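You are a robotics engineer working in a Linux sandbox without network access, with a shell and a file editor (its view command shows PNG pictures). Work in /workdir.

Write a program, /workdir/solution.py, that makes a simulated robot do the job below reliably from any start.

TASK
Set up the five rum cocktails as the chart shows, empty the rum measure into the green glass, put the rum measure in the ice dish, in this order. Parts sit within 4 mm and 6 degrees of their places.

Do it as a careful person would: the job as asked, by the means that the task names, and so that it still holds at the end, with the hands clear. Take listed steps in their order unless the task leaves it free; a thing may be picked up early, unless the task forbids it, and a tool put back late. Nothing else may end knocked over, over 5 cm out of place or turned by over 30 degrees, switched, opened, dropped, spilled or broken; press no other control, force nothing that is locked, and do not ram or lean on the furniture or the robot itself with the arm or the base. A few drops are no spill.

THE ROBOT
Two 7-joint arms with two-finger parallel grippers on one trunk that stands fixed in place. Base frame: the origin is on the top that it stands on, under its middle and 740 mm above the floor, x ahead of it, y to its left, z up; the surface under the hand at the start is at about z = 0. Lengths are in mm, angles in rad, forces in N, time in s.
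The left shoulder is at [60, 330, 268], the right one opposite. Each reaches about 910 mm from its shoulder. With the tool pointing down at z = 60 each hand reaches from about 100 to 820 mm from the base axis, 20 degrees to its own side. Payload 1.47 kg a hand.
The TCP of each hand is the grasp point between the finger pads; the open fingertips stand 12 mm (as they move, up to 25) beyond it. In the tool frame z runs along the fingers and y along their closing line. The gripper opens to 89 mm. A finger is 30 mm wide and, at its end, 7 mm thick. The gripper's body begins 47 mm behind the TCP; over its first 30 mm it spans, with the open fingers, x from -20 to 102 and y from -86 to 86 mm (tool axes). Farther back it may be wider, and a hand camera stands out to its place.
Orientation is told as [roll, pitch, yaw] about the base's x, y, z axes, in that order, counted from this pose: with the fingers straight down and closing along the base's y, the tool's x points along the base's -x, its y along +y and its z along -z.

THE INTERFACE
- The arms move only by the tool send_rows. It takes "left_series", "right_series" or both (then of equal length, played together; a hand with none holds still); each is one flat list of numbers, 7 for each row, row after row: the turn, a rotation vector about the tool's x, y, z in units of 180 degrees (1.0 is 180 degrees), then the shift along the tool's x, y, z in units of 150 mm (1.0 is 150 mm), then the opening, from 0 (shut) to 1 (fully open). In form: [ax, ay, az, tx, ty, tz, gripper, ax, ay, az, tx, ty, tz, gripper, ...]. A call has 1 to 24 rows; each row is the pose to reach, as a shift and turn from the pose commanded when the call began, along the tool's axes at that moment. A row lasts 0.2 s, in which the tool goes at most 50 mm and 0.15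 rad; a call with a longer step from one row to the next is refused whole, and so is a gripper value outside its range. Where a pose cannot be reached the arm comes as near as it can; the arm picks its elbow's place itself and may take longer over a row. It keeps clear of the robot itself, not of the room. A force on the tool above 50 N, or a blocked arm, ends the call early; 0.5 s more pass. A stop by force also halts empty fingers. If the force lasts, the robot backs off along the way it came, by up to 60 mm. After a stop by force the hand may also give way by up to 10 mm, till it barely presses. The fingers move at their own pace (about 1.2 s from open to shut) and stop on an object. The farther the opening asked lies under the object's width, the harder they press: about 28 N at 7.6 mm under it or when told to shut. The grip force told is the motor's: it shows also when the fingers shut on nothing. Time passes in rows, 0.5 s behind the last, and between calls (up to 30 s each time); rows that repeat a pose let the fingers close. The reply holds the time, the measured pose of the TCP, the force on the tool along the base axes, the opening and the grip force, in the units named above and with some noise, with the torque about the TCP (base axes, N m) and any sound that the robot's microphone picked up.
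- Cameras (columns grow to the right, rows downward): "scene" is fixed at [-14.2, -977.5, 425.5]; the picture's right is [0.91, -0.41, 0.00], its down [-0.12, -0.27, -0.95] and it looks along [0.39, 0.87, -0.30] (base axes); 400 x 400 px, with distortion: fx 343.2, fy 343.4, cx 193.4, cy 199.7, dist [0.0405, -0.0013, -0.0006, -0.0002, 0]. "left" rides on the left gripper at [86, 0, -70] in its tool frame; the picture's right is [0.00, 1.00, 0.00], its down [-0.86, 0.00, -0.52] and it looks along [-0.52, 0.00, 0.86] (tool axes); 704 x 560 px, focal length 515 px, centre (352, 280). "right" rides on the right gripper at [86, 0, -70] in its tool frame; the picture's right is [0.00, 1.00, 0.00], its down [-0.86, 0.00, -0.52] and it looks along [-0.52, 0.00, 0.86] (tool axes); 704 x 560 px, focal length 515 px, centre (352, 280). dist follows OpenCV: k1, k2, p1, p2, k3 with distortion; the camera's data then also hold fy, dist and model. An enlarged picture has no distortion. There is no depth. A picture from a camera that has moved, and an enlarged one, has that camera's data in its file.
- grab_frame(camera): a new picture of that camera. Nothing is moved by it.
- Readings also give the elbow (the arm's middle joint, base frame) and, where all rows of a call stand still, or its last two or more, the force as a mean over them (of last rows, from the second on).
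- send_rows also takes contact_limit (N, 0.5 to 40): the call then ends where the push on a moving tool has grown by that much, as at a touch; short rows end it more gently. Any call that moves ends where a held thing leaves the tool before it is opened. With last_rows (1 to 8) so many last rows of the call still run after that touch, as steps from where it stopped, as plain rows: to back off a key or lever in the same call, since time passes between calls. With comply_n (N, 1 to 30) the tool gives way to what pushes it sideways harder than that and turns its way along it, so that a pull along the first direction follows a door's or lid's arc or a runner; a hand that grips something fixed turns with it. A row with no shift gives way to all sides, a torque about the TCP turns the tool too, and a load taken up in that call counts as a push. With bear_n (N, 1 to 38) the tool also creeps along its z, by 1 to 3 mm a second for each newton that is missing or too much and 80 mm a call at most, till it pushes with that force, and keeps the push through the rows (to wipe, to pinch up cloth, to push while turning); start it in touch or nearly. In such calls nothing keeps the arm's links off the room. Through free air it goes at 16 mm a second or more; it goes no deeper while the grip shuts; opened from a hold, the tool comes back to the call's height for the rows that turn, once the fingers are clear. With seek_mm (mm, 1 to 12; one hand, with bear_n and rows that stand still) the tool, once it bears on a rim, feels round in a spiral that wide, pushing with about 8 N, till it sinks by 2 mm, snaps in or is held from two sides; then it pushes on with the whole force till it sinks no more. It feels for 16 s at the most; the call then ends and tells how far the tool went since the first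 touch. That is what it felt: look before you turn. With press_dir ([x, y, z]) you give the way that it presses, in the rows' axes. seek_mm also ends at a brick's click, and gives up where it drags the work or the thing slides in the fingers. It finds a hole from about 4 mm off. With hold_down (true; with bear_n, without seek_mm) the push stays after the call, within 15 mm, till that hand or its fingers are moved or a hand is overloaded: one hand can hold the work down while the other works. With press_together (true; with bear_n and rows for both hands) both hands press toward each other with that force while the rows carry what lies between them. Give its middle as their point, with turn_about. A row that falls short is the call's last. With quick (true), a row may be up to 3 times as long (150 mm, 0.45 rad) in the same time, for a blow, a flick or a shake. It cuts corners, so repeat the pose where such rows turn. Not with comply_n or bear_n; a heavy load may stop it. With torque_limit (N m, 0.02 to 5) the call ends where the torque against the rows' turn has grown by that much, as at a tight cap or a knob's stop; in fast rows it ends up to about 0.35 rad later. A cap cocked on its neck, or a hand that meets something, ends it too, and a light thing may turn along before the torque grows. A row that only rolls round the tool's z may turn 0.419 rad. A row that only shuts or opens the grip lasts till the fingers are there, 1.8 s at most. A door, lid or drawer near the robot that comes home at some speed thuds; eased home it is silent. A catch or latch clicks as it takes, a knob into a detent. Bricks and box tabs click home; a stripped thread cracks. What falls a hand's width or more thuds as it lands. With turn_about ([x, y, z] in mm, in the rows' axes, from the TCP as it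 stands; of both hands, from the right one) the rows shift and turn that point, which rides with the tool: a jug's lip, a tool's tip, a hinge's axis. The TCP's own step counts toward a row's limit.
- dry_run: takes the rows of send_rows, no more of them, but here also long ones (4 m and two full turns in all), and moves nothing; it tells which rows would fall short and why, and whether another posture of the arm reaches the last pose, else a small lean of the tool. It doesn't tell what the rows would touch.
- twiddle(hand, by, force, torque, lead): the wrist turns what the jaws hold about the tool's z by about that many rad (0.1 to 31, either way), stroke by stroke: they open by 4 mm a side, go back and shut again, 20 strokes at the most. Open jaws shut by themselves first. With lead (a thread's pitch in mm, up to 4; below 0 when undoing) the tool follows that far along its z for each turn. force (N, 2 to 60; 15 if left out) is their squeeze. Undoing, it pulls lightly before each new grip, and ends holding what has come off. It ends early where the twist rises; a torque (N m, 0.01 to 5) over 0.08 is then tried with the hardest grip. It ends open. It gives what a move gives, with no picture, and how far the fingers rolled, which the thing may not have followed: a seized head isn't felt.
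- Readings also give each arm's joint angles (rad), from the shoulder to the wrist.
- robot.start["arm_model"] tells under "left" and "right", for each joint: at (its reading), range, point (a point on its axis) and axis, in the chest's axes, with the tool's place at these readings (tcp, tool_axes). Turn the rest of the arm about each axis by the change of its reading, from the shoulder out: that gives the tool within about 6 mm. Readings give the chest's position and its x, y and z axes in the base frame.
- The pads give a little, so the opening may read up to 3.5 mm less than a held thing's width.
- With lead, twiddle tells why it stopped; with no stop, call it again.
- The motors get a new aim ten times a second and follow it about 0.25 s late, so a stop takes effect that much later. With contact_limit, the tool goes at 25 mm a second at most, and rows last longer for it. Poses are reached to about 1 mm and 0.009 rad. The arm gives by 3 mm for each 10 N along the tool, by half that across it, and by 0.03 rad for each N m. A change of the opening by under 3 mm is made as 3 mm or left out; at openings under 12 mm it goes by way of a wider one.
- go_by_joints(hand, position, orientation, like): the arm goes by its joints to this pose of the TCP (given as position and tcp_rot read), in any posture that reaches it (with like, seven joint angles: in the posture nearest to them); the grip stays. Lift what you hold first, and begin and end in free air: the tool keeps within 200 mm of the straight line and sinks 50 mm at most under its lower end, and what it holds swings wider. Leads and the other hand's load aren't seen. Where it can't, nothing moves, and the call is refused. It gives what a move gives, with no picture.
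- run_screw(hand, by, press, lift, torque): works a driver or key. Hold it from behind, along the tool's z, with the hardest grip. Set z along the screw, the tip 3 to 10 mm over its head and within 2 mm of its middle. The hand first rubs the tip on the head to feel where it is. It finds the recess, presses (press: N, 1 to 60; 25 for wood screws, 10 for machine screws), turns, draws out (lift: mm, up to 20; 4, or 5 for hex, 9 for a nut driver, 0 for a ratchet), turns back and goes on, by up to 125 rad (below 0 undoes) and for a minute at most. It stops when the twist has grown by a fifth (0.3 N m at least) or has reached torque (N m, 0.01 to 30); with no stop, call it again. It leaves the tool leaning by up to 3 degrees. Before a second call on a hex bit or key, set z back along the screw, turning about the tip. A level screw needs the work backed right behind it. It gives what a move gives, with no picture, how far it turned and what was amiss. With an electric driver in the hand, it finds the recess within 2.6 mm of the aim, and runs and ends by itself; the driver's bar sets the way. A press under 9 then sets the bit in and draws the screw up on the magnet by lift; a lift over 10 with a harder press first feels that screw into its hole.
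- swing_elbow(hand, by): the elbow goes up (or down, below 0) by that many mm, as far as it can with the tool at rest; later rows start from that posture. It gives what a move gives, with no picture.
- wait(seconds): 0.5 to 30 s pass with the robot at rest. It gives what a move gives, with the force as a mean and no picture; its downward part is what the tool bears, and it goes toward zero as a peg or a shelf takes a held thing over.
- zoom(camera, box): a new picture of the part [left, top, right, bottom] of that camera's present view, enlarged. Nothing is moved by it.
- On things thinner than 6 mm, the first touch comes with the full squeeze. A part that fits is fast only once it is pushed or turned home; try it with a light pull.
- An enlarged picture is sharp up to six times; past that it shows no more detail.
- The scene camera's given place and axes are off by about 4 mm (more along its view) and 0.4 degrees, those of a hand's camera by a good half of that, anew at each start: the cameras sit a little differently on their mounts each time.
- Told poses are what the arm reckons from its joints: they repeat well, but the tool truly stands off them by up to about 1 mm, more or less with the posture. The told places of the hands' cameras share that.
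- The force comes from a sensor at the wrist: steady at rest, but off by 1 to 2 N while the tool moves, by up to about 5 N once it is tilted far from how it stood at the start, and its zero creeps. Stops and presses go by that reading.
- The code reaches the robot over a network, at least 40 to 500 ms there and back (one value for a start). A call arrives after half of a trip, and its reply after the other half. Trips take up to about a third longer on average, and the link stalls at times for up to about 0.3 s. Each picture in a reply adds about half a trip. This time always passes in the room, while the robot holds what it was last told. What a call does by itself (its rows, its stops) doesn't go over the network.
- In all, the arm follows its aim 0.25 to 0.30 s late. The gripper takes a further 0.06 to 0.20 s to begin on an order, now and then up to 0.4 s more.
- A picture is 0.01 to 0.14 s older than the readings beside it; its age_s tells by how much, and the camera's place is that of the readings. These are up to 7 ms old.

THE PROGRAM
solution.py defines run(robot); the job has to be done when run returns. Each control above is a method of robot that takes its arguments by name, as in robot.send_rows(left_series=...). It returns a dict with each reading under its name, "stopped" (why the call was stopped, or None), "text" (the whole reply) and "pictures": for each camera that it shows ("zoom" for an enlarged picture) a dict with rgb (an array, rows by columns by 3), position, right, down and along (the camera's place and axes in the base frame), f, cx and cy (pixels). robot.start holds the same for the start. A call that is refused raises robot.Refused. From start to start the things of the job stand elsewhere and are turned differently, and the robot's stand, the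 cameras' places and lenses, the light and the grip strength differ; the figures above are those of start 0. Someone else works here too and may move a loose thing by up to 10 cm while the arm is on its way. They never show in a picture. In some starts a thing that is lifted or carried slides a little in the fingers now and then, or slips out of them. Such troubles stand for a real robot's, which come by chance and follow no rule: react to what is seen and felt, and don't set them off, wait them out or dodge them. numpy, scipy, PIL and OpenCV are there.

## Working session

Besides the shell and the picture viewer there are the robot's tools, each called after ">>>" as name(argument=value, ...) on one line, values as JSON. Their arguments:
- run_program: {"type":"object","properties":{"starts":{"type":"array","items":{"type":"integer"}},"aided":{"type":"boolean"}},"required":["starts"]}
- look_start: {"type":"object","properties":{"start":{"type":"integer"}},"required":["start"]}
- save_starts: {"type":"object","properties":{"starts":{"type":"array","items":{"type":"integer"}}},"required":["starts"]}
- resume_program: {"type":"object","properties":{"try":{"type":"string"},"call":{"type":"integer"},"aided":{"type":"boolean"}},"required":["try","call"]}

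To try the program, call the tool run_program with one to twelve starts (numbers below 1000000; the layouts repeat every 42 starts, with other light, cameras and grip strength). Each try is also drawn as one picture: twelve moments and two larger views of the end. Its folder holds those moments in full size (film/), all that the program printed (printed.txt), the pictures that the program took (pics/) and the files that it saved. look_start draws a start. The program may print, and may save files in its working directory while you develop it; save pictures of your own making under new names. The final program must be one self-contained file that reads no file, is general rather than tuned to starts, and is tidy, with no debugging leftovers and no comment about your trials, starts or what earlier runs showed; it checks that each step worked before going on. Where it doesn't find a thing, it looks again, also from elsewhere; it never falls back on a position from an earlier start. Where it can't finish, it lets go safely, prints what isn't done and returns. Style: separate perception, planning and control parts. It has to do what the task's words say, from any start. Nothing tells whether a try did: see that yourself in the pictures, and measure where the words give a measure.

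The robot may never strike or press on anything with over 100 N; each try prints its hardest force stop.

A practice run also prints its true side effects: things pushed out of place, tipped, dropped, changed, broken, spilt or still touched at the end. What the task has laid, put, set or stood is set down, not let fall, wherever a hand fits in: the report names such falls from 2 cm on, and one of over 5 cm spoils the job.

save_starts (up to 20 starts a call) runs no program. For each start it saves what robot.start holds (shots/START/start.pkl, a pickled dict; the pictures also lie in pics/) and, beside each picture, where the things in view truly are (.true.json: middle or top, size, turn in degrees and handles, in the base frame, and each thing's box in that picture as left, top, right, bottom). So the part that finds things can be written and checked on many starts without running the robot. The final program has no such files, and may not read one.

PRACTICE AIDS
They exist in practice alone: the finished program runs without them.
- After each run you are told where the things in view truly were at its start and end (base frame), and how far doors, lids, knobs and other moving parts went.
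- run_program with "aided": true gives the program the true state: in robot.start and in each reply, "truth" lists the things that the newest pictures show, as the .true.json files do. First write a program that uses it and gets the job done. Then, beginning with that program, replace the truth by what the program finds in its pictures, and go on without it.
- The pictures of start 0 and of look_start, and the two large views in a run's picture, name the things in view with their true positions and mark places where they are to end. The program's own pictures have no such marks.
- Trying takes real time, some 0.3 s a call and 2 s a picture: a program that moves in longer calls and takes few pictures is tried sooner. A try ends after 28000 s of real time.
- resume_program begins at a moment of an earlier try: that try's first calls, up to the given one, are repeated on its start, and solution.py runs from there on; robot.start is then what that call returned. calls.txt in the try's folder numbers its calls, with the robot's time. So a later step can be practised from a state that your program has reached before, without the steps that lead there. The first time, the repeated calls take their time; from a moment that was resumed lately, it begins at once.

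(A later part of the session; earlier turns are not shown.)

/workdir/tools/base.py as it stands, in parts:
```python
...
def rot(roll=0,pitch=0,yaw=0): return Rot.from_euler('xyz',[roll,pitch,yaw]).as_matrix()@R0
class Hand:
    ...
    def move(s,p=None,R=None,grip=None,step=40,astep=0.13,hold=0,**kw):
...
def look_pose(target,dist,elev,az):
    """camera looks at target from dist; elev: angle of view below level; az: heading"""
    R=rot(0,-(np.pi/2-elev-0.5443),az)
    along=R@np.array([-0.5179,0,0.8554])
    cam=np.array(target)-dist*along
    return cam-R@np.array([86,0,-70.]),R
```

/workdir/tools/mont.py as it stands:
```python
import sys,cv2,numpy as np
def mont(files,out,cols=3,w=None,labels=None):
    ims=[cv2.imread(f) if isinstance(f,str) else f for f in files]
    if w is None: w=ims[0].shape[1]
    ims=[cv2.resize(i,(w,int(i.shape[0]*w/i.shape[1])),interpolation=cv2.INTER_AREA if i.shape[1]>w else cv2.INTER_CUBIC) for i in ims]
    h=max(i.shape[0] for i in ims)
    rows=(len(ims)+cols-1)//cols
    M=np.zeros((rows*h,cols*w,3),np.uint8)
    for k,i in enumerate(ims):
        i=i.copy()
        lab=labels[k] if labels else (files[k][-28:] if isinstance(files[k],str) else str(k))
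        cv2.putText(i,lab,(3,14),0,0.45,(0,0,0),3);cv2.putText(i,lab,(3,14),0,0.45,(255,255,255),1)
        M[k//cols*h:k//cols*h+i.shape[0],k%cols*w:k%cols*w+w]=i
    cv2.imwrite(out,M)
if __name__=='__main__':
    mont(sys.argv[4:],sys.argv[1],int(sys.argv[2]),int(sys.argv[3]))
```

View /workdir/tmp/a.jpg

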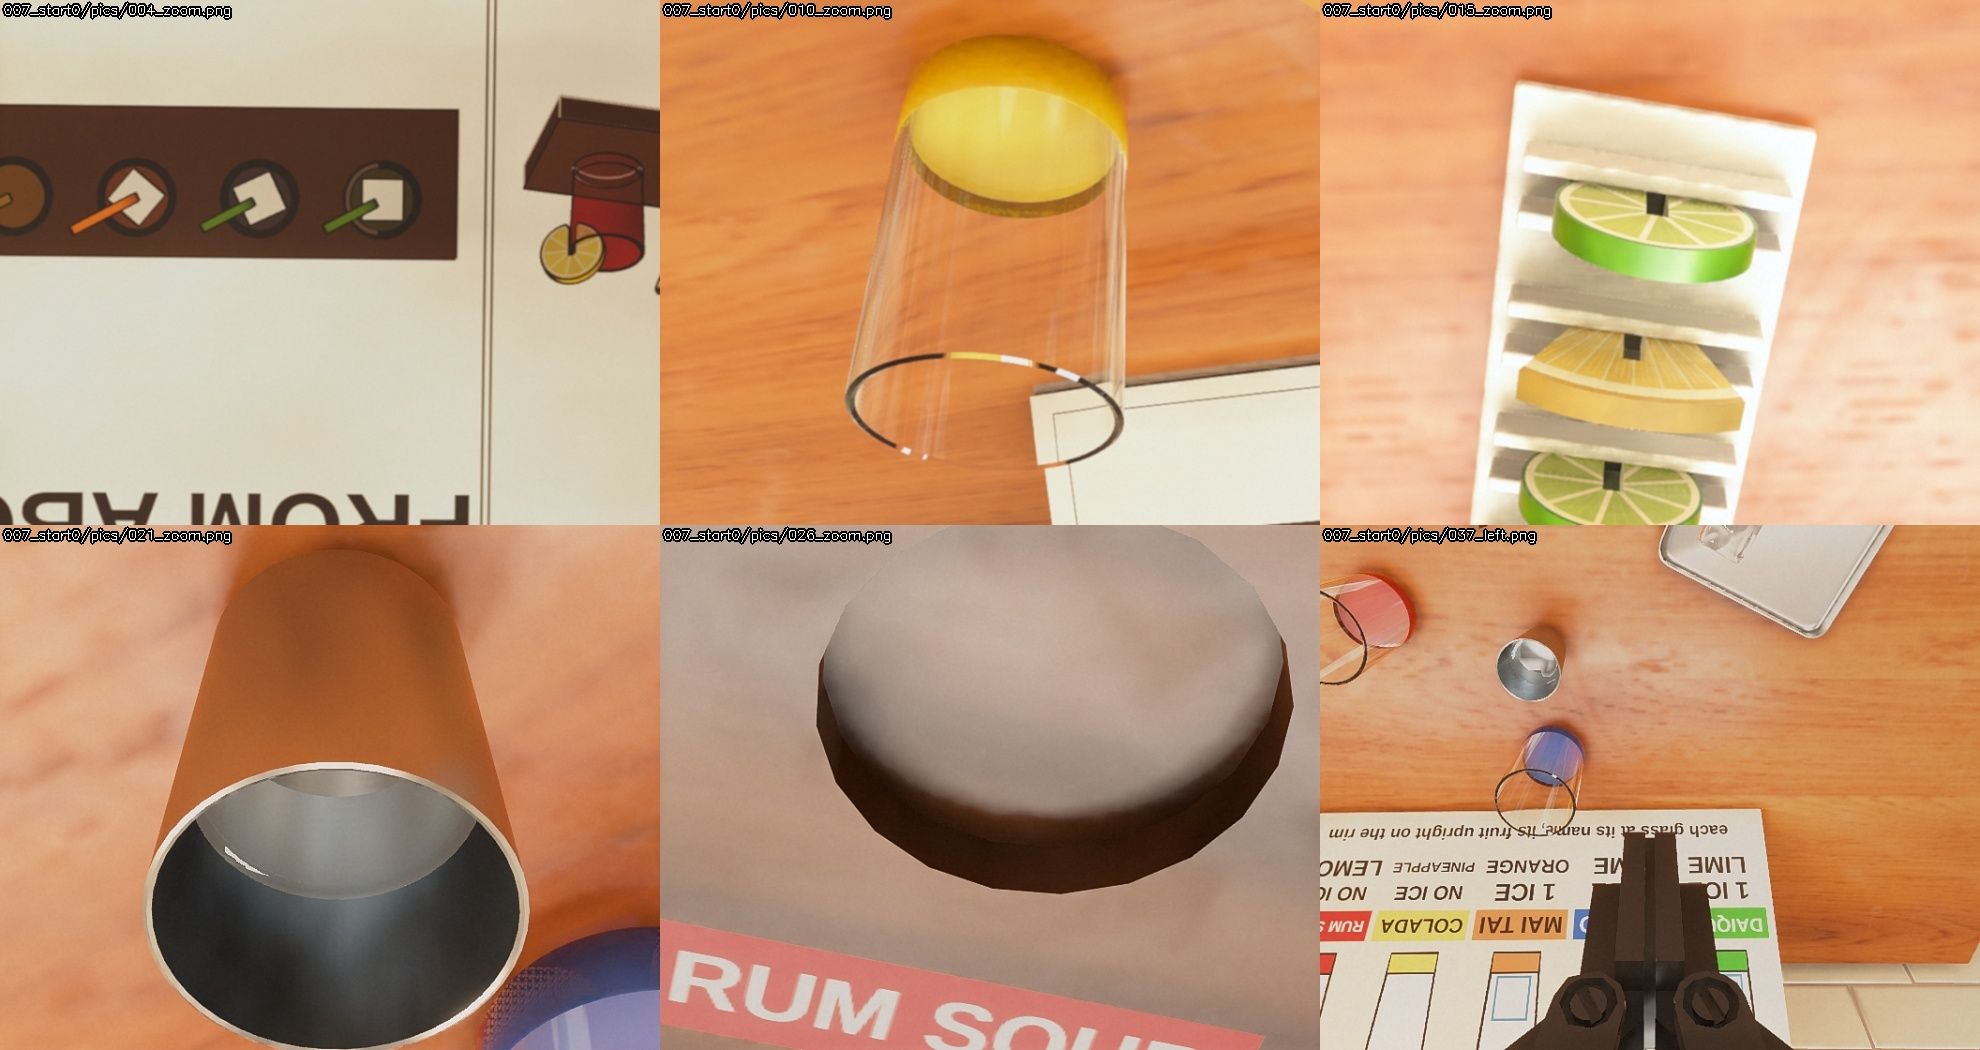

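```bash
cd /workdir; cat > tools/vis.py <<'E'
import numpy as np, cv2, json
def load(path):
    d=json.load(open(path.replace('.png','.json')))
    p={k:(np.array(v,float) if isinstance(v,list) else v) for k,v in d.items()}
    p['rgb']=cv2.imread(path)[:,:,::-1].copy();return p
def proj(p,P):
    d=np.asarray(P,float)-p['position'];z=d@p['along']
    return np.stack([p['cx']+p['f']*(d@p['right'])/z,p['cy']+p['f']*(d@p['down'])/z],-1)
def rect(p,o,u,v,hu,hv,s,grid=10):
    a=np.arange(-hu*s,hu*s+1)/s;b=np.arange(-hv*s,hv*s+1)/s
    P=np.array(o,float)+a[None,:,None]*np.array(u)+b[::-1,None,None]*np.array(v)
    uv=proj(p,P).astype(np.float32)-0.5
    im=cv2.remap(p['rgb'],uv[...,0],uv[...,1],cv2.INTER_CUBIC)[:,:,::-1].copy()
    if grid:
        ov=im.copy()
        for x in range(-int(hu//grid)*grid,int(hu)+1,grid):
            cv2.line(ov,(int((x+hu)*s),0),(int((x+hu)*s),9999),(255,255,0) if x else (255,0,255),1)
        for y in range(-int(hv//grid)*grid,int(hv)+1,grid):
            cv2.line(ov,(0,int((hv-y)*s)),(9999,int((hv-y)*s)),(255,255,0) if y else (255,0,255),1)
        im=cv2.addWeighted(im,.7,ov,.3,0)
    return im
def uvec(deg): a=np.radians(deg);return np.array([np.cos(a),np.sin(a),0])
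Z=np.array([0,0,1.])
E
python3 - <<'E'
import sys;sys.path.insert(0,'tools')
from vis import *;from mont import mont
D='runs/007_start0/pics/';D5='runs/005_start0/pics/'
u=uvec(-91);n=uvec(-1);t=np.radians(20);v=n*np.sin(t)+Z*np.cos(t)
o=np.array([663,-346,0])-96.5*n
a=rect(load(D+'004_zoom.png'),o+u*118+v*72,u,v,45,25,10)
b=rect(load(D5+'025_left.png'),[219,-27,22],uvec(75),uvec(165),250,70,3.6)
p=load(D+'010_zoom.png');w=np.array([421,-493,0])-p['position'];w[2]=0;w/=np.linalg.norm(w)
c=rect(p,[421,-493,40],np.cross(w,Z),Z,45,50,9)
d=rect(load(D+'015_zoom.png'),np.array([221,-361,25])-3.5*uvec(-11),uvec(-101),Z,45,30,10)
e=rect(load(D+'015_zoom.png'),np.array([255,-368,25])-3.5*uvec(-11),uvec(-101),Z,45,30,10)
p=load(D+'021_zoom.png');w=np.array([416,219,0])-p['position'];w[2]=0;w/=np.linalg.norm(w)
f=rect(p,[416,219,30],np.cross(w,Z),Z,45,40,9)
cv2.imwrite('tmp/b.jpg',b)
mont([a,d,e,c,f,rect(load(D+'026_zoom.png'),np.array([219,-27,22])+180*uvec(75),uvec(75),uvec(165),50,50,9)],'tmp/a.jpg',3,660)
E
cut -c1-900 runs/007_start0/printed.txt
```

```text
62.0 0.0 37.9
30.8 0.0 40.5
8.1 0.1 43.0
0.0 22.7 45.1
{'stopped': None, 'text': "left hand would fall short: row 1, 2 (row 1: the arm would meet the robot's body; short by 0.0 mm and 1.431 rad; no clear posture reaches the last pose from here)", 'left hand would fall short': "row 1, 2 (row 1: the arm would meet the robot's body; short by 0.0 mm and 1.431 rad; no clear posture reaches the last pose from here)", 'truth': [{'name': 'tasting board', 'centre': [219.0, -27.0, 11.0], 'size': [480.0, 112.0, 22.0], 'yaw': 75.0, 'tilt': 0, 'foot_top_z': [0.0, 22.0]}, {'name': 'green glass', 'centre': [454.0, -157.0, 41.0], 'size': [58.0, 58.0, 82.0], 'yaw': 34.0, 'tilt': 0, 'foot_top_z': [0.0, 82.0]}, {'name': 'ice block', 'centre':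 [280.0, 376.0, 20.0], 'size': [31.0, 31.0, 31.0], 'yaw': -34.0, 'tilt': 0, 'foot_top_z': [4.0, 35.0]}, {'name': 'lime wheel', 'centre': [288.0, -374.0, 27.0], 'size': [44.0, 7.0, 43.0], 'yaw': -101.0, 'tilt': 0, 'foot_top
```

View /workdir/tmp/a.jpg

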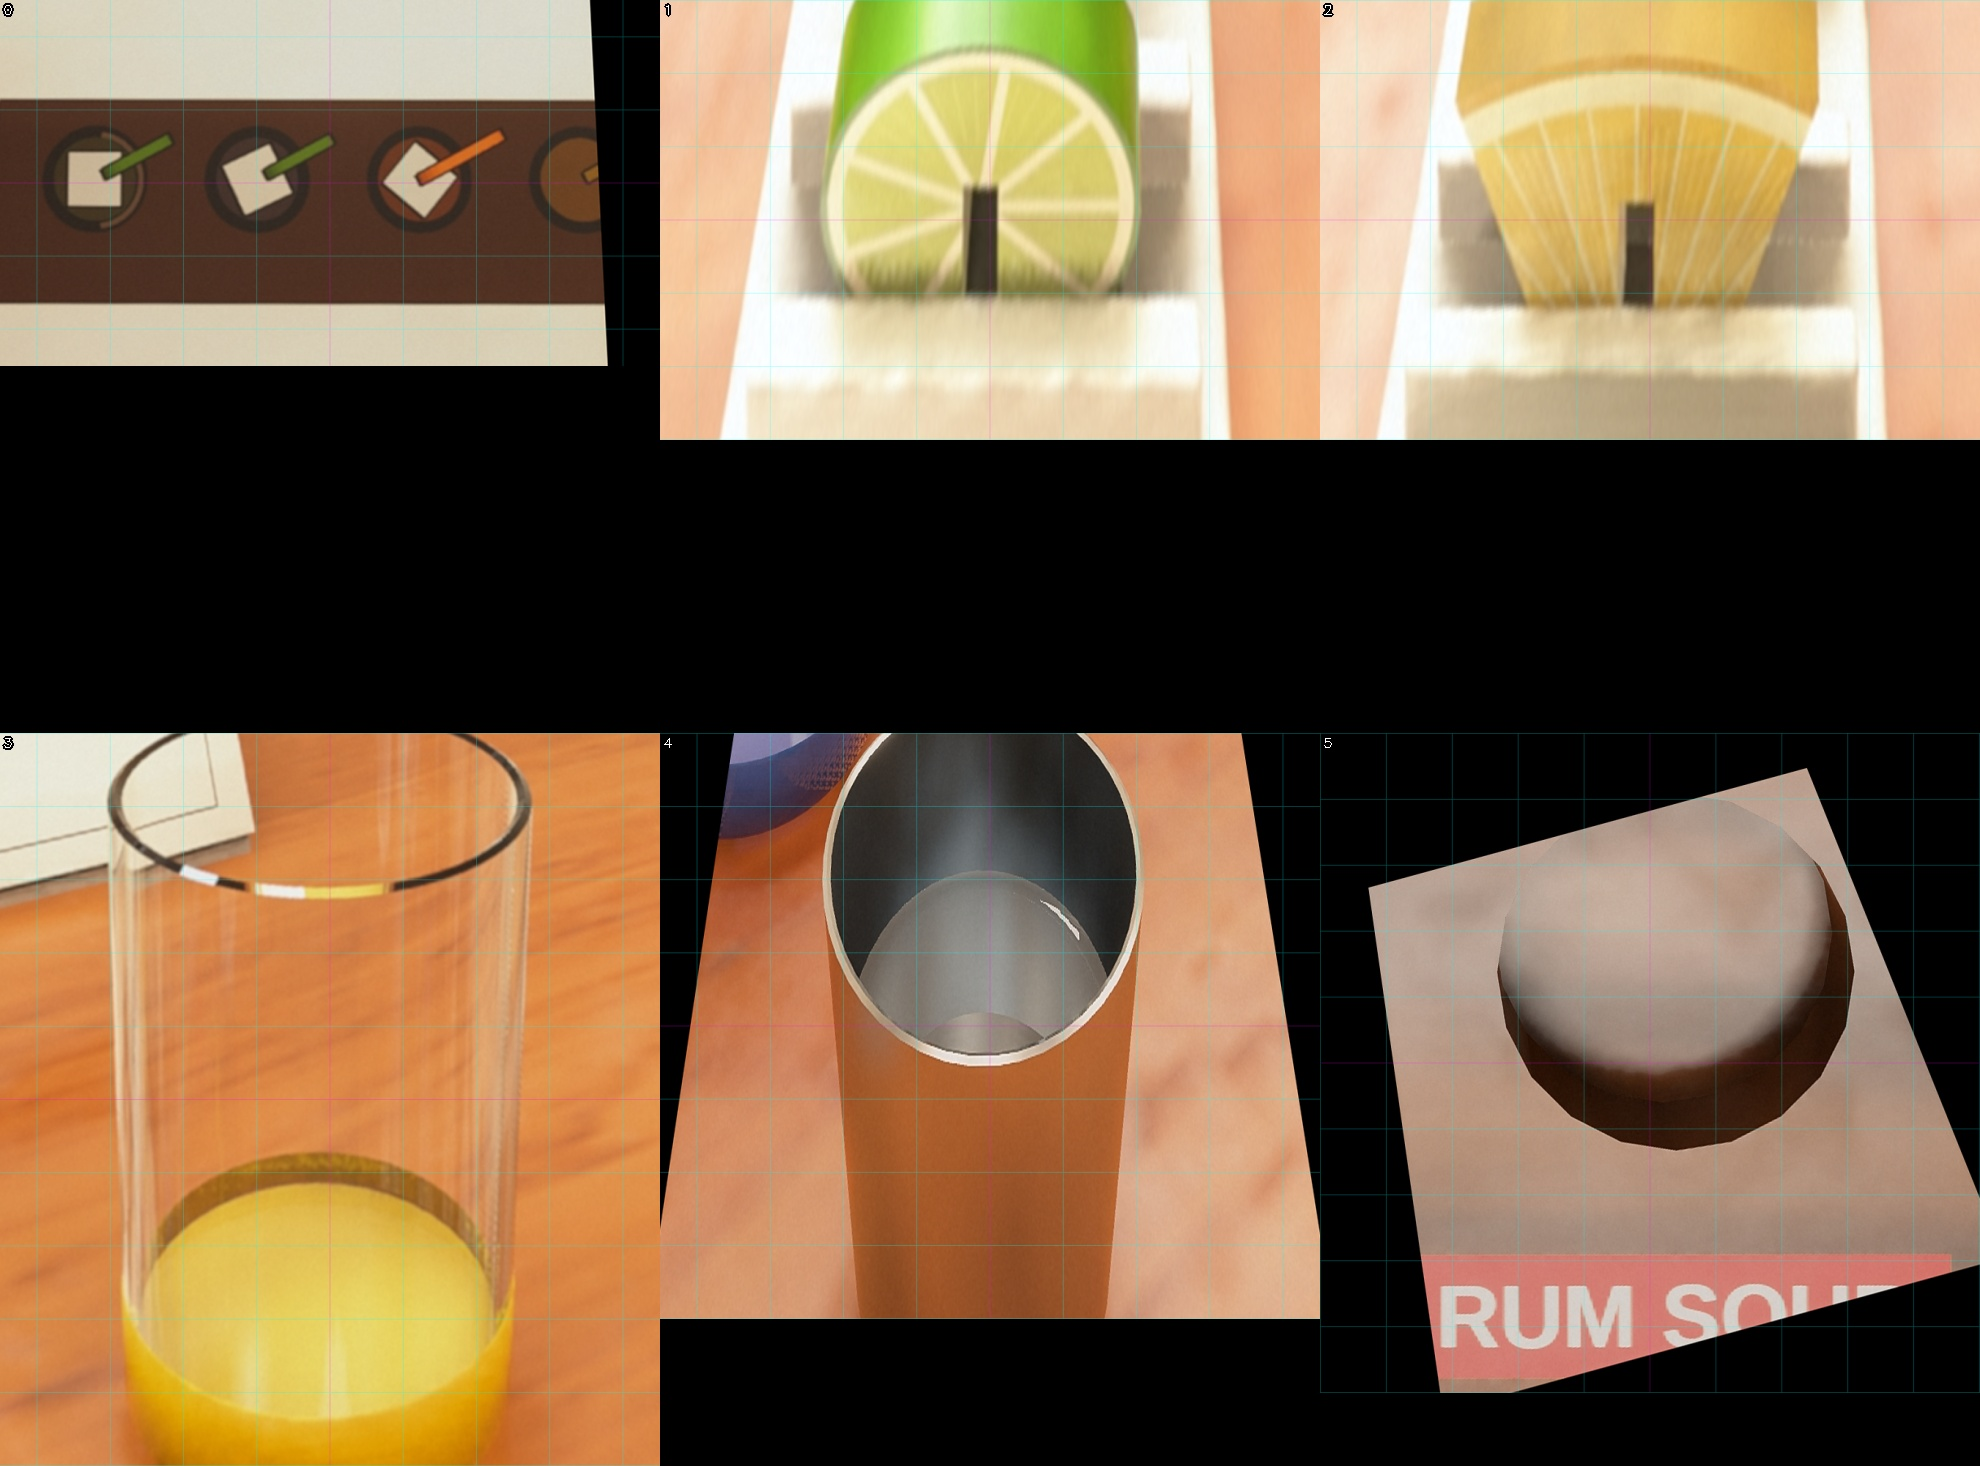

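View /workdir/tmp/b.jpg

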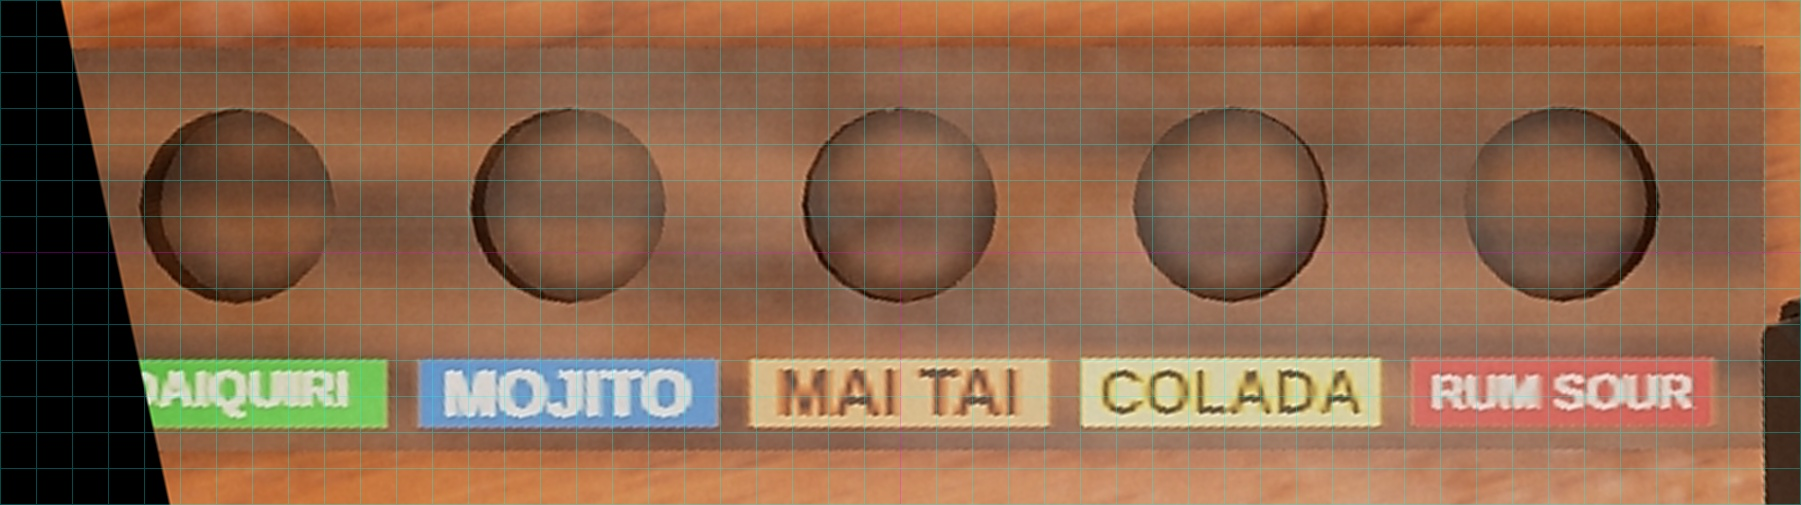

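```bash
cd /workdir
python3 - <<'E'
import pickle,numpy as np
for s in range(0,44,4):
    d=pickle.load(open(f'shots/{s}/start.pkl','rb'))
    o=[]
    for c in['left','right']:
        p=d['pictures'][c];o.append((p['f'],p['cx'],p['cy'],p['rgb'].shape,p.get('dist'),np.round(p['position']-d[c+'_position'],1).tolist(),d[c+'_width']))
    print(s,o,d['chest position'],d['pictures']['scene']['f'],d['pictures']['scene']['model'])
E
cat tools/base.py > solution.py; cat >> solution.py <<'E'
def run(robot):
    L=Hand(robot,'left');Rr=Hand(robot,'right')
    Rr.move([330,-380,330])
    L.move([330,150,300])
    # right camera looks along +y
    Rr.move([330,-300,330],rot(0,0,-1.2))
    p,R=look_pose([330,150,370],420,0.0,np.pi/2)
    R=R@Rot.from_rotvec([0,0,np.pi]).as_matrix()
    R=rot(0,np.pi/2+0.5443,-np.pi/2); cam=np.array([330,-270,370.])
    for k in [1,2,3]:
        Q=rot(0,(np.pi/2+0.5443)*k/3,-np.pi/2)
        r=Rr.move(np.array([330,-200,400.]),Q)
    print(r['text'])
    for yaw in [0,np.pi/2]:
        L.move(R=rot(0,0,yaw))
        for g in [1,0.6,0.3,0.0]:
            r=L.move(grip=g);print(r['left_position'],r['left_tcp_rot'],r['left_width'],r['left_joint angles'])
            robot.grab_frame(camera='right')
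E
```

```text
0 [(515.3, 352.0, 280.0, (560, 704, 3), None, [-85.6, 0.6, 70.9], 88.8), (515.3, 352.0, 280.0, (560, 704, 3), None, [-85.4, 0.4, 70.7], 88.8)] [0.0, 0.2, 268.1] 343.2 radial
4 [(515.3, 352.0, 280.0, (560, 704, 3), None, [-86.4, 0.5, 70.5], 88.8), (515.3, 352.0, 280.0, (560, 704, 3), None, [-85.7, 0.3, 70.6], 88.8)] [-0.1, -0.1, 268.0] 381.5 radial
8 [(515.3, 352.0, 280.0, (560, 704, 3), None, [-86.8, 0.4, 70.7], 88.8), (515.3, 352.0, 280.0, (560, 704, 3), None, [-85.8, 0.4, 70.4], 88.8)] [0.0, 0.2, 268.1] 545.2 radial
12 [(515.3, 352.0, 280.0, (560, 704, 3), None, [-86.5, 0.1, 70.5], 88.8), (515.3, 352.0, 280.0, (560, 704, 3), None, [-86.0, -0.1, 70.4], 88.8)] [0.1, 0.0, 267.9] 162.2 radial
16 [(515.3, 352.0, 280.0, (560, 704, 3), None, [-84.9, 0.3, 70.9], 88.8), (515.3, 352.0, 280.0, (560, 704, 3), None, [-85.4, -0.1, 70.6], 88.8)] [0.2, -0.1, 267.9] 148.1 radial
20 [(515.3, 352.0, 280.0, (560, 704, 3), None, [-85.2, 0.2, 70.7], 88.9), (515.3, 352.0, 280.0, (560, 704, 3), None, [-85.3, 0.1, 70.3], 88.9)] [0.0, -0.1, 268.1] 164.1 radial
24 [(515.3, 352.0, 280.0, (560, 704, 3), None, [-86.0, 0.7, 70.8], 88.9), (515.3, 352.0, 280.0, (560, 704, 3), None, [-85.7, 0.2, 70.6], 88.9)] [-0.1, 0.1, 268.0] 157.9 radial
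28 [(515.3, 352.0, 280.0, (560, 704, 3), None, [-86.1, -0.6, 70.7], 88.8), (515.3, 352.0, 280.0, (560, 704, 3), None, [-85.7, 0.0, 70.5], 88.8)] [-0.1, 0.0, 267.9] 189.2 radial
32 [(515.3, 352.0, 280.0, (560, 704, 3), None, [-85.0, 0.4, 70.3], 88.7), (515.3, 352.0, 280.0, (560, 704, 3), None, [-85.2, 0.3, 70.8], 88.7)] [0.1, -0.0, 268.1] 184.8 radial
36 [(515.3, 352.0, 280.0, (560, 704, 3), None, [-85.0, -0.5, 70.3], 88.8), (515.3, 352.0, 280.0, (560, 704, 3), None, [-85.4, -0.3, 70.7], 88.8)] [-0.2, -0.0, 268.0] 181.3 radial
40 [(515.3, 352.0, 280.0, (560, 704, 3), None, [-86.7, 0.7, 70.7], 88.9), (515.3, 352.0, 280.0, (560, 704, 3), None, [-85.6, 0.2, 70.6], 88.9)] [0.2, -0.0, 268.2] 545.2 radial
```

>>> run_program(starts=[0], aided=true)

```text
start 0: the program ran to its end; ended at 38 s after 24 calls; force stops 0; side effects: none; picture: runs/008_start0/film.png
truly, at the start (base frame, mm): tasting board middle [219.0, -27.0, 11.0], turned 75.0 degrees; green glass middle [454.0, -157.0, 41.0], turned 34.0 degrees; ice block middle [280.0, 376.0, 20.0], turned -34.0 degrees; lime wheel middle [288.0, -374.0, 27.0], turned -101.0 degrees; blue glass middle [505.0, 218.0, 41.0], turned -179.0 degrees; ice block middle [334.0, 351.0, 20.0], turned -27.0 degrees; lime wheel middle [221.0, -361.0, 27.0], turned -101.0 degrees; orange glass middle [448.0, -40.0, 41.0], turned -144.0 degrees; ice block middle [305.0, 431.0, 20.0], turned -20.0 degrees; orange wheel middle [355.0, -388.0, 33.0], turned -101.0 degrees; yellow glass middle [421.0, -493.0, 41.0], turned -10.0 degrees; pineapple wedge middle [255.0, -368.0, 27.0], turned -101.0 degrees; red glass middle [388.0, 103.0, 41.0], turned -96.0 degrees; lemon wheel middle [321.0, -381.0, 30.0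], turned -101.0 degrees; rum measure middle [416.0, 219.0, 28.0], turned -91.0 degrees; dish top [320.0, 391.0, 4.0], turned -25.0 degrees
truly, at the end (base frame, mm): tasting board middle [219.0, -27.0, 11.0], turned 75.0 degrees; green glass middle [454.0, -157.0, 41.0], turned 34.0 degrees; lime wheel middle [288.0, -374.0, 27.0], turned -101.0 degrees; blue glass middle [505.0, 218.0, 41.0], turned -179.0 degrees; lime wheel middle [221.0, -361.0, 27.0], turned -101.0 degrees; orange glass middle [448.0, -40.0, 41.0], turned -144.0 degrees; ice block middle [305.0, 431.0, 20.0], turned -20.0 degrees; orange wheel middle [355.0, -388.0, 33.0], turned -101.0 degrees; yellow glass middle [421.0, -493.0, 41.0], turned -10.0 degrees; pineapple wedge middle [255.0, -368.0, 27.0], turned -101.0 degrees; red glass middle [388.0, 103.0, 41.0], turned -96.0 degrees; lemon wheel middle [321.0, -381.0, 30.0], turned -101.0 degrees; rum measure middle [416.0, 219.0, 28.0], turned -91.0 degrees; recipe chart middle [660.0, 192.0, 133.0], turned -89.0 degrees; garnish rack middle [288.0, -374.0, 9.0], turned -101.0 degrees
time: 13.2
left_position: [330.0, 149.4, 299.9]
left_tcp_rot: [0.0, 0.0, 0.0]
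left_contact_force: [0.1, -0.1, 0.0]
left_moment: [0.01, 0.01, 0.0]
left_width: 88.8
left_finger_force: 0.0
left_joint angles: [0.623, -0.529, -0.026, 2.325, -0.014, 1.346, -2.539]
left_elbow: [-23.1, 390.9, 547.0]
right_position: [329.9, -200.0, 399.7]
right_tcp_rot: [-3.134, 1.023, 1.578]
right_contact_force: [2.3, 2.4, 4.9]
right_moment: [-0.42, -0.25, 0.3]
right_width: 88.8
right_finger_force: 0.0
right_joint angles: [1.033, -1.353, -1.393, 2.827, 0.99, 1.07, -2.133]
right_elbow: [-41.1, -601.0, 339.8]
right joints allow a turn about the tool's z of: [5.411, -1.396]
chest position: [0.0, 0.2, 268.1]
chest axes: [[1.0, 0.0, 0.0], [0.0, 1.0, 0.0], [0.0, 0.0, 1.0]]
[330.0, 149.3, 299.9] [0.0, 0.0, 0.0] 88.8 [0.623, -0.529, -0.026, 2.325, -0.014, 1.346, -2.539]
[330.1, 149.3, 299.8] [0.0, 0.0, 0.0] 52.8 [0.623, -0.529, -0.026, 2.325, -0.014, 1.346, -2.539]
[330.1, 149.3, 299.8] [0.0, 0.0, 0.0] 26.8 [0.623, -0.529, -0.026, 2.325, -0.014, 1.346, -2.539]
[330.1, 149.3, 299.7] [0.0, 0.0, 0.0] 0.0 [0.623, -0.529, -0.026, 2.325, -0.014, 1.346, -2.539]
[330.2, 149.6, 300.3] [0.004, 0.0, 1.565] 88.8 [0.307, -0.541, 0.22, 2.32, 0.117, 1.358, -1.105]
[330.2, 149.6, 300.2] [0.004, 0.0, 1.565] 52.8 [0.307, -0.541, 0.22, 2.32, 0.117, 1.358, -1.105]
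[330.2, 149.6, 300.2] [0.004, 0.0, 1.565] 26.8 [0.307, -0.541, 0.22, 2.32, 0.117, 1.358, -1.105]
[330.2, 149.6, 300.1] [0.004, 0.0, 1.565] 0.0 [0.307, -0.541, 0.22, 2.32, 0.117, 1.358, -1.105]
```

```bash
cd /workdir; D=$(ls -d runs/* | tail -1); python3 - $D <<'E'
import sys,glob;sys.path.insert(0,'tools')
from vis import *;from mont import mont
F=sorted(glob.glob(sys.argv[1]+'/pics/*right.png'))[1:]
print(F)
ims=[rect(load(f),[330,150,380],[1,0,0],Z,130,130,3) for f in F]
mont([ims[0],ims[3],ims[4],ims[5],ims[6],ims[7]],'tmp/a.jpg',3,650)
E
```

```text
['runs/008_start0/pics/011_right.png', 'runs/008_start0/pics/013_right.png', 'runs/008_start0/pics/016_right.png', 'runs/008_start0/pics/018_right.png', 'runs/008_start0/pics/022_right.png', 'runs/008_start0/pics/024_right.png', 'runs/008_start0/pics/027_right.png', 'runs/008_start0/pics/029_right.png']
```

View /workdir/tmp/a.jpg

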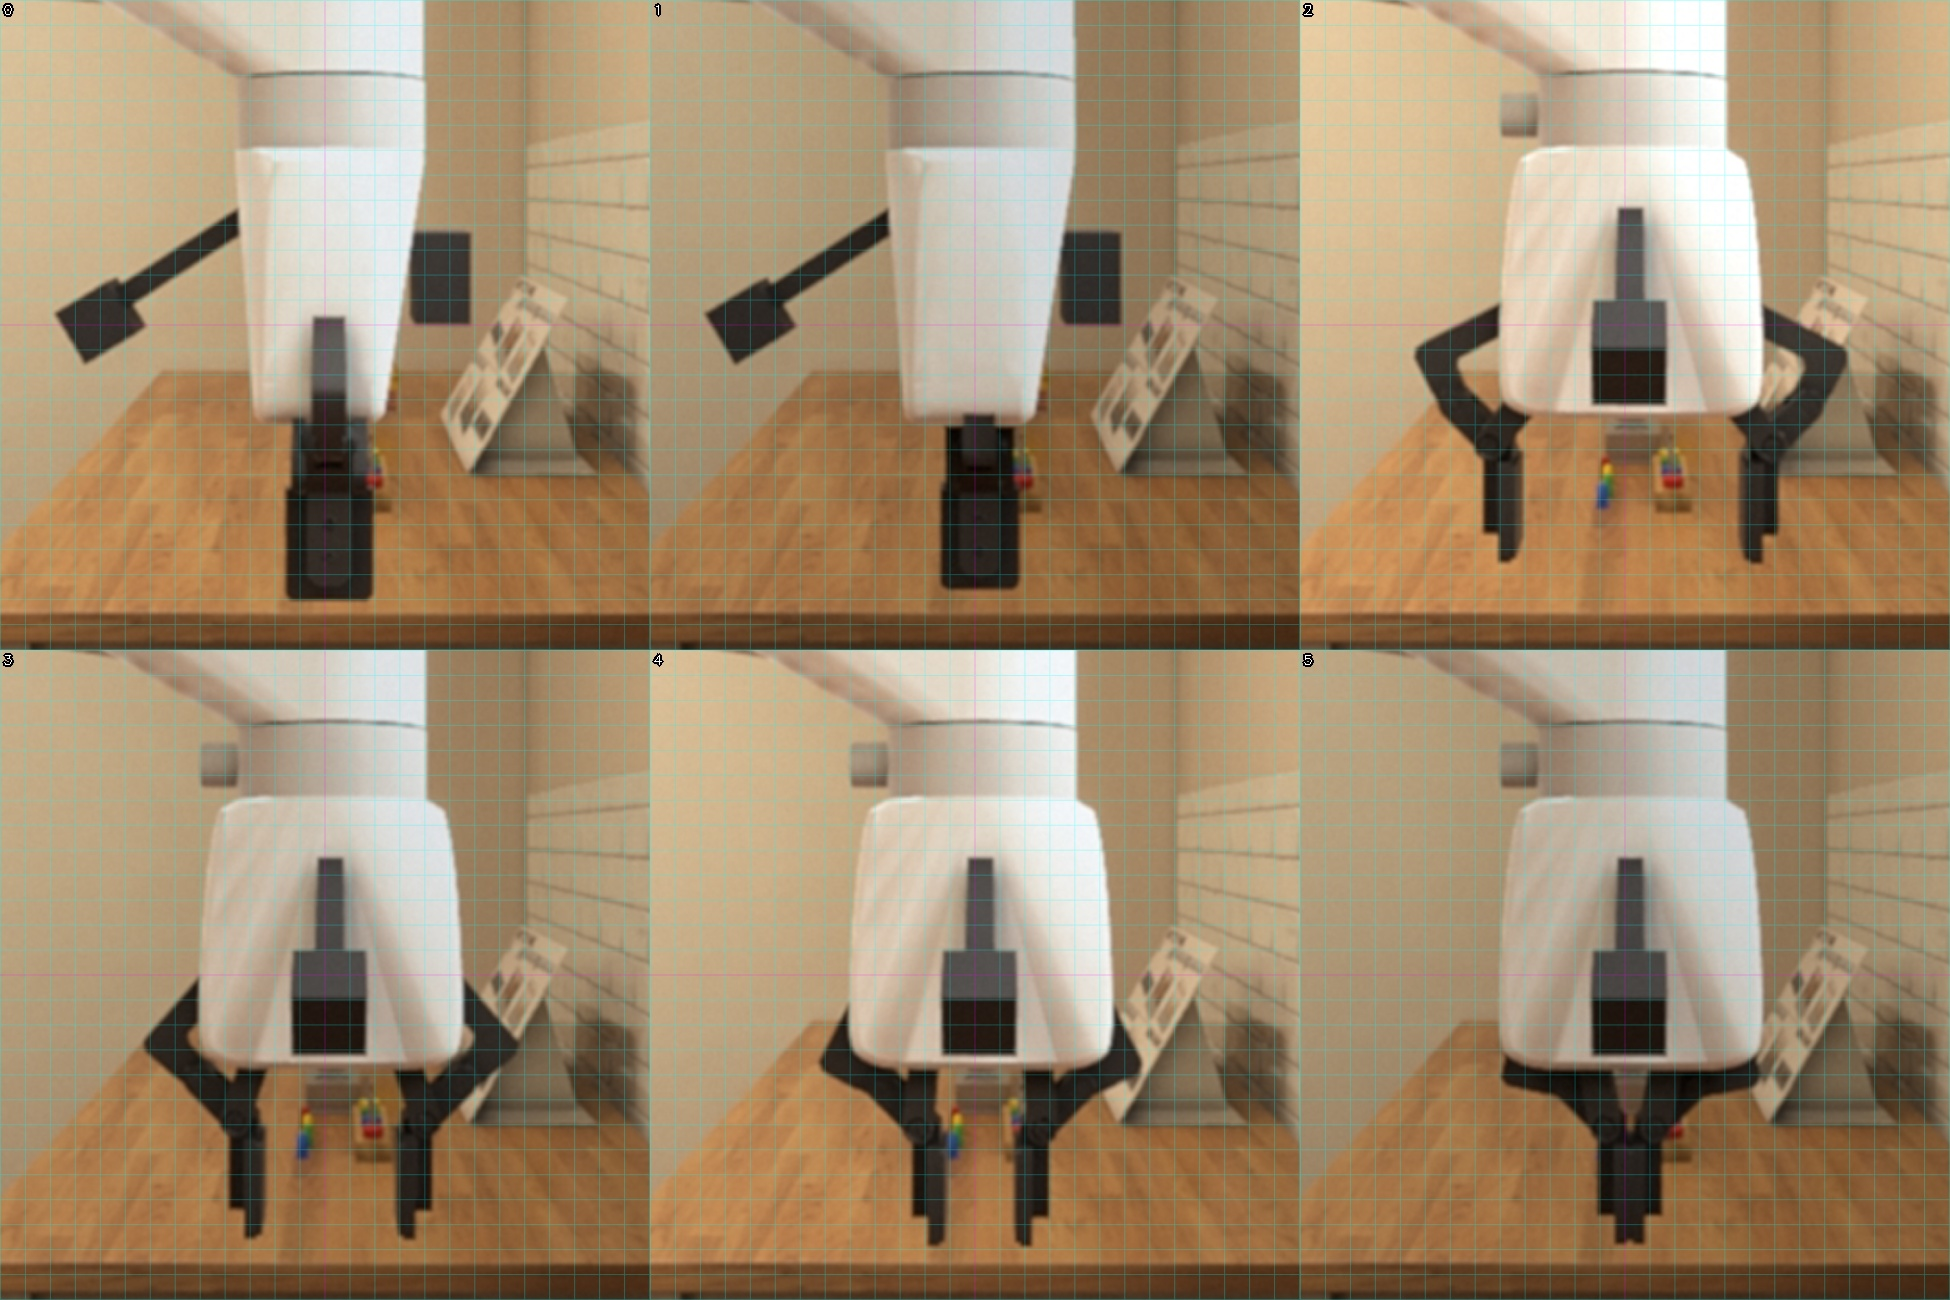

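```bash
cd /workdir
cat tools/base.py > solution.py; cat >> solution.py <<'E'
def uv(deg): a=np.radians(deg);return np.array([np.cos(a),np.sin(a)])
def tip(w): return 25-12.5*(w/89)**2.6
def run(robot):
    L=Hand(robot,'left');Rr=Hand(robot,'right')
    def rep(h,tag):
        r=h.last;s=h.side
        print(tag,r['time'],r[s+'_position'],r[s+'_tcp_rot'],'F',r[s+'_contact_force'],'M',r[s+'_moment'],'w',r[s+'_width'],r[s+'_finger_force'],r['stopped'],{k:v for k,v in r.items() if 'sound' in k or 'hear' in k})
    def shot(h,names):
        r=robot.grab_frame(camera=h.side);p=r['pictures'][h.side]
        R=rot(*h.last[h.side+'_tcp_rot'])
        print(' cam',np.round(R.T@(p['position']-h.last[h.side+'_position']),2),np.round(R.T@p['along'],4),np.round(R.T@p['right'],4))
        print('  ',[(t['name'],t['centre'],t['yaw'],t['tilt']) for t in r['truth'] if t['name'] in names])
    B=np.array([219,-27]);bu=uv(75);bv=uv(165)
    rec=lambda k:B+bu*92*k+bv*12.5
    def glass(h,xy,k,name,yaw):
        h.move([*xy,190],rot(0,0,yaw),grip=0.85);shot(h,[name])
        h.move([*xy,66]);rep(h,'at');h.move(grip=0.55);rep(h,'grip')
        h.move([*xy,190],hold=3);rep(h,'lift');shot(h,[name])
        h.move([*rec(k),190]);h.move([*rec(k),66+14+14],hold=3);rep(h,'over');shot(h,[name])
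        h.move([*rec(k),66+14-4],step=3,contact_limit=4);rep(h,'down')
        h.move(grip=0.8);rep(h,'open');h.move([*rec(k),190]);shot(h,[name])
    Rr.move([330,-450,330],rot(0,0,-1.0))
    glass(L,[505,218],-1,'blue glass',0.3)
    glass(L,[454,-157],-2,'green glass',0.0)
    # ice
    c=[305,431];yaw=np.radians(-20+90)
    L.move([300,200,200],rot(0,0,0.6));L.move([*c,190],rot(0,0,yaw),grip=0.55);shot(L,['ice block'])
    z=35-7+tip(31)
    L.move([*c,z]);rep(L,'ice at');L.move(grip=0.25);rep(L,'grip');L.move([*c,190],hold=3);rep(L,'lift');shot(L,['ice block'])
    L.move([*rec(-1),190],rot(0,0,np.radians(75+25)));L.move([*rec(-1),96+tip(31)+6],hold=3);shot(L,['ice block'])
    L.move([*rec(-1),96+tip(31)-8],step=2,contact_limit=2);rep(L,'down');shot(L,['ice block'])
    L.move(L.p+[0,0,1.5]);L.move(grip=0.42);rep(L,'open');print(L.last['text']);L.move([*rec(-1),190]);shot(L,['ice block','blue glass'])
    L.move([330,400,300],rot(0,0,1.0))
    # fruit
    c=[221,-361];yaw=np.radians(-101)
    Rr.move([*c,190],rot(0,0,yaw),grip=0.25);shot(Rr,['lime wheel'])
    z=48-17+tip(7)
    Rr.move([*c,z]);rep(Rr,'fr at');Rr.move(grip=0.0);rep(Rr,'grip');Rr.move([*c,190],hold=3);rep(Rr,'lift');shot(Rr,['lime wheel'])
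    g=rec(-1)+27.9*uv(105)
    Rr.move([*g,190],rot(0,0,np.radians(105-180)));Rr.move([*g,z-5+96+5],hold=3);rep(Rr,'over');shot(Rr,['lime wheel','blue glass'])
    Rr.move([*g,z-29+96-4],step=2,contact_limit=2);rep(Rr,'down');shot(Rr,['lime wheel','blue glass'])
    Rr.move(grip=0.25);rep(Rr,'open');Rr.move([*g,190]);shot(Rr,['lime wheel','blue glass'])
    Rr.move([330,-450,330],rot(0,0,-1.0))
E
```

```text
(no output)
```

>>> run_program(starts=[0], aided=true)

```text
start 0: the program ran to its end; ended at 110 s after 59 calls; force stops 0; side effects: fl fruit broken; picture: runs/009_start0/film.png
truly, at the start (base frame, mm): tasting board middle [219.0, -27.0, 11.0], turned 75.0 degrees; green glass middle [454.0, -157.0, 41.0], turned 34.0 degrees; ice block middle [280.0, 376.0, 20.0], turned -34.0 degrees; lime wheel middle [288.0, -374.0, 27.0], turned -101.0 degrees; blue glass middle [505.0, 218.0, 41.0], turned -179.0 degrees; ice block middle [334.0, 351.0, 20.0], turned -27.0 degrees; lime wheel middle [221.0, -361.0, 27.0], turned -101.0 degrees; orange glass middle [448.0, -40.0, 41.0], turned -144.0 degrees; ice block middle [305.0, 431.0, 20.0], turned -20.0 degrees; orange wheel middle [355.0, -388.0, 33.0], turned -101.0 degrees; yellow glass middle [421.0, -493.0, 41.0], turned -10.0 degrees; pineapple wedge middle [255.0, -368.0, 27.0], turned -101.0 degrees; red glass middle [388.0, 103.0, 41.0], turned -96.0 degrees; lemon wheel middle [321.0, -381.0, 30.0], turned -101.0 degrees; rum measure middle [416.0, 219.0, 28.0], turned -91.0 degrees; dish top [320.0, 391.0, 4.0], turned -25.0 degrees
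truly, at the end (base frame, mm): tasting board middle [219.0, -27.0, 11.0], turned 75.0 degrees; green glass middle [160.0, -202.0, 54.0], turned 34.0 degrees; lime wheel middle [288.0, -374.0, 27.0], turned -101.0 degrees; blue glass middle [184.0, -112.0, 54.0], turned -179.0 degrees; orange glass middle [448.0, -40.0, 41.0], turned -144.0 degrees; ice block middle [183.0, -112.0, 43.0], turned 11.0 degrees; orange wheel middle [355.0, -388.0, 33.0], turned -101.0 degrees; yellow glass middle [421.0, -493.0, 41.0], turned -10.0 degrees; pineapple wedge middle [255.0, -368.0, 27.0], turned -101.0 degrees; red glass middle [388.0, 103.0, 41.0], turned -96.0 degrees; lemon wheel middle [321.0, -381.0, 30.0], turned -101.0 degrees; rum measure middle [416.0, 219.0, 28.0], turned -91.0 degrees; garnish rack middle [288.0, -374.0, 9.0], turned -101.0 degrees; leaflet middle [663.0, -346.0, 133.0], turned -91.0 degrees; recipe chart middle [660.0, 192.0, 133.0], turned -89.0 degrees
268.1]
chest axes: [[1.0, 0.0, 0.0], [0.0, 1.0, 0.0], [0.0, 0.0, 1.0]]
 cam [ 85.26   0.49 -70.5 ] [-0.5173 -0.0016  0.8558] [-1.6e-03  1.0e+00  8.0e-04]
   [('ice block', [280.0, 376.0, 20.0], -34.0, 0), ('blue glass', [184.0, -112.0, 54.0], -179.0, 0), ('ice block', [334.0, 351.0, 20.0], -27.0, 0), ('ice block', [183.0, -113.0, 43.0], 11.0, 0)]
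 cam [ 85.84   0.11 -70.67] [-5.156e-01 -5.000e-04  8.567e-01] [0.0028 1.     0.0023]
   [('lime wheel', [288.0, -374.0, 27.0], -101.0, 0), ('lime wheel', [221.0, -361.0, 27.0], -101.0, 0)]
fr at 87.2 [222.0, -359.3, 57.8] [-0.009, 0.0, -1.766] F [-0.6, 0.4, 0.6] M [-0.06, -0.08, -0.01] w 22.0 0.1 None {}
grip 89.1 [221.9, -359.8, 57.7] [-0.009, -0.002, -1.768] F [-0.7, 0.3, 0.4] M [-0.04, -0.1, 0.0] w 3.6 26.1 None {}
lift 91.5 [220.1, -360.0, 190.4] [-0.007, 0.0, -1.768] F [-0.4, -0.1, -0.2] M [0.02, -0.05, 0.0] w 3.2 25.3 None {}
 cam [ 85.82  -0.2  -70.5 ] [-0.5174  0.002   0.8558] [ 9.000e-04  9.999e-01 -1.800e-03]
   [('lime wheel', [288.0, -374.0, 27.0], -101.0, 0), ('lime wheel', [220.0, -361.0, 160.0], -101.0, 0)]
over 96.4 [175.5, -85.2, 153.4] [0.0, 0.0, -1.313] F [-0.2, -0.3, 0.3] M [0.06, -0.03, -0.01] w 3.2 25.5 None {}
 cam [ 8.574e+01 -4.000e-02 -7.070e+01] [-5.174e-01  8.000e-04  8.558e-01] [-0.000e+00  9.999e-01 -9.000e-04]
   [('lime wheel', [288.0, -374.0, 27.0], -101.0, 0), ('blue glass', [184.0, -112.0, 54.0], -179.0, 0), ('lime wheel', [176.0, -86.0, 123.0], -75.0, 0)]
STOP stopped in row 17 (right hand): the force on the tool changed by as much as was asked; the commanded pose now lies on the row's line, as far along as the tool got
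down 101.7 [175.6, -84.8, 122.6] [0.0, 0.0, -1.313] F [0.0, -0.4, 0.5] M [-0.02, -0.03, -0.01] w 3.2 24.9 stopped in row 17 (right hand): the force on the tool changed by as much as was asked; the commanded pose now lies on the row's line, as far along as the tool got {}
 cam [ 86.     0.54 -70.7 ] [-5.183e-01  8.000e-04  8.552e-01] [ 1.e-04  1.e+00 -8.e-04]
   [('lime wheel', [288.0, -374.0, 27.0], -101.0, 0), ('blue glass', [184.0, -112.0, 54.0], -179.0, 0), ('lime wheel', [177.0, -86.0, 92.0], -75.0, 0)]
open 104.3 [175.7, -84.7, 122.6] [0.0, 0.0, -1.313] F [-0.2, 0.0, -0.2] M [0.0, -0.02, 0.0] w 22.0 0.0 None {}
 cam [ 86.15   0.43 -71.1 ] [-5.178e-01 -1.000e-04  8.555e-01] [1.0000e-03 1.0001e+00 7.0000e-04]
   [('lime wheel', [288.0, -374.0, 27.0], -101.0, 0), ('blue glass', [184.0, -112.0, 54.0], -179.0, 0), ('lime wheel', [177.0, -86.0, 92.0], -75.0, 2)]
```

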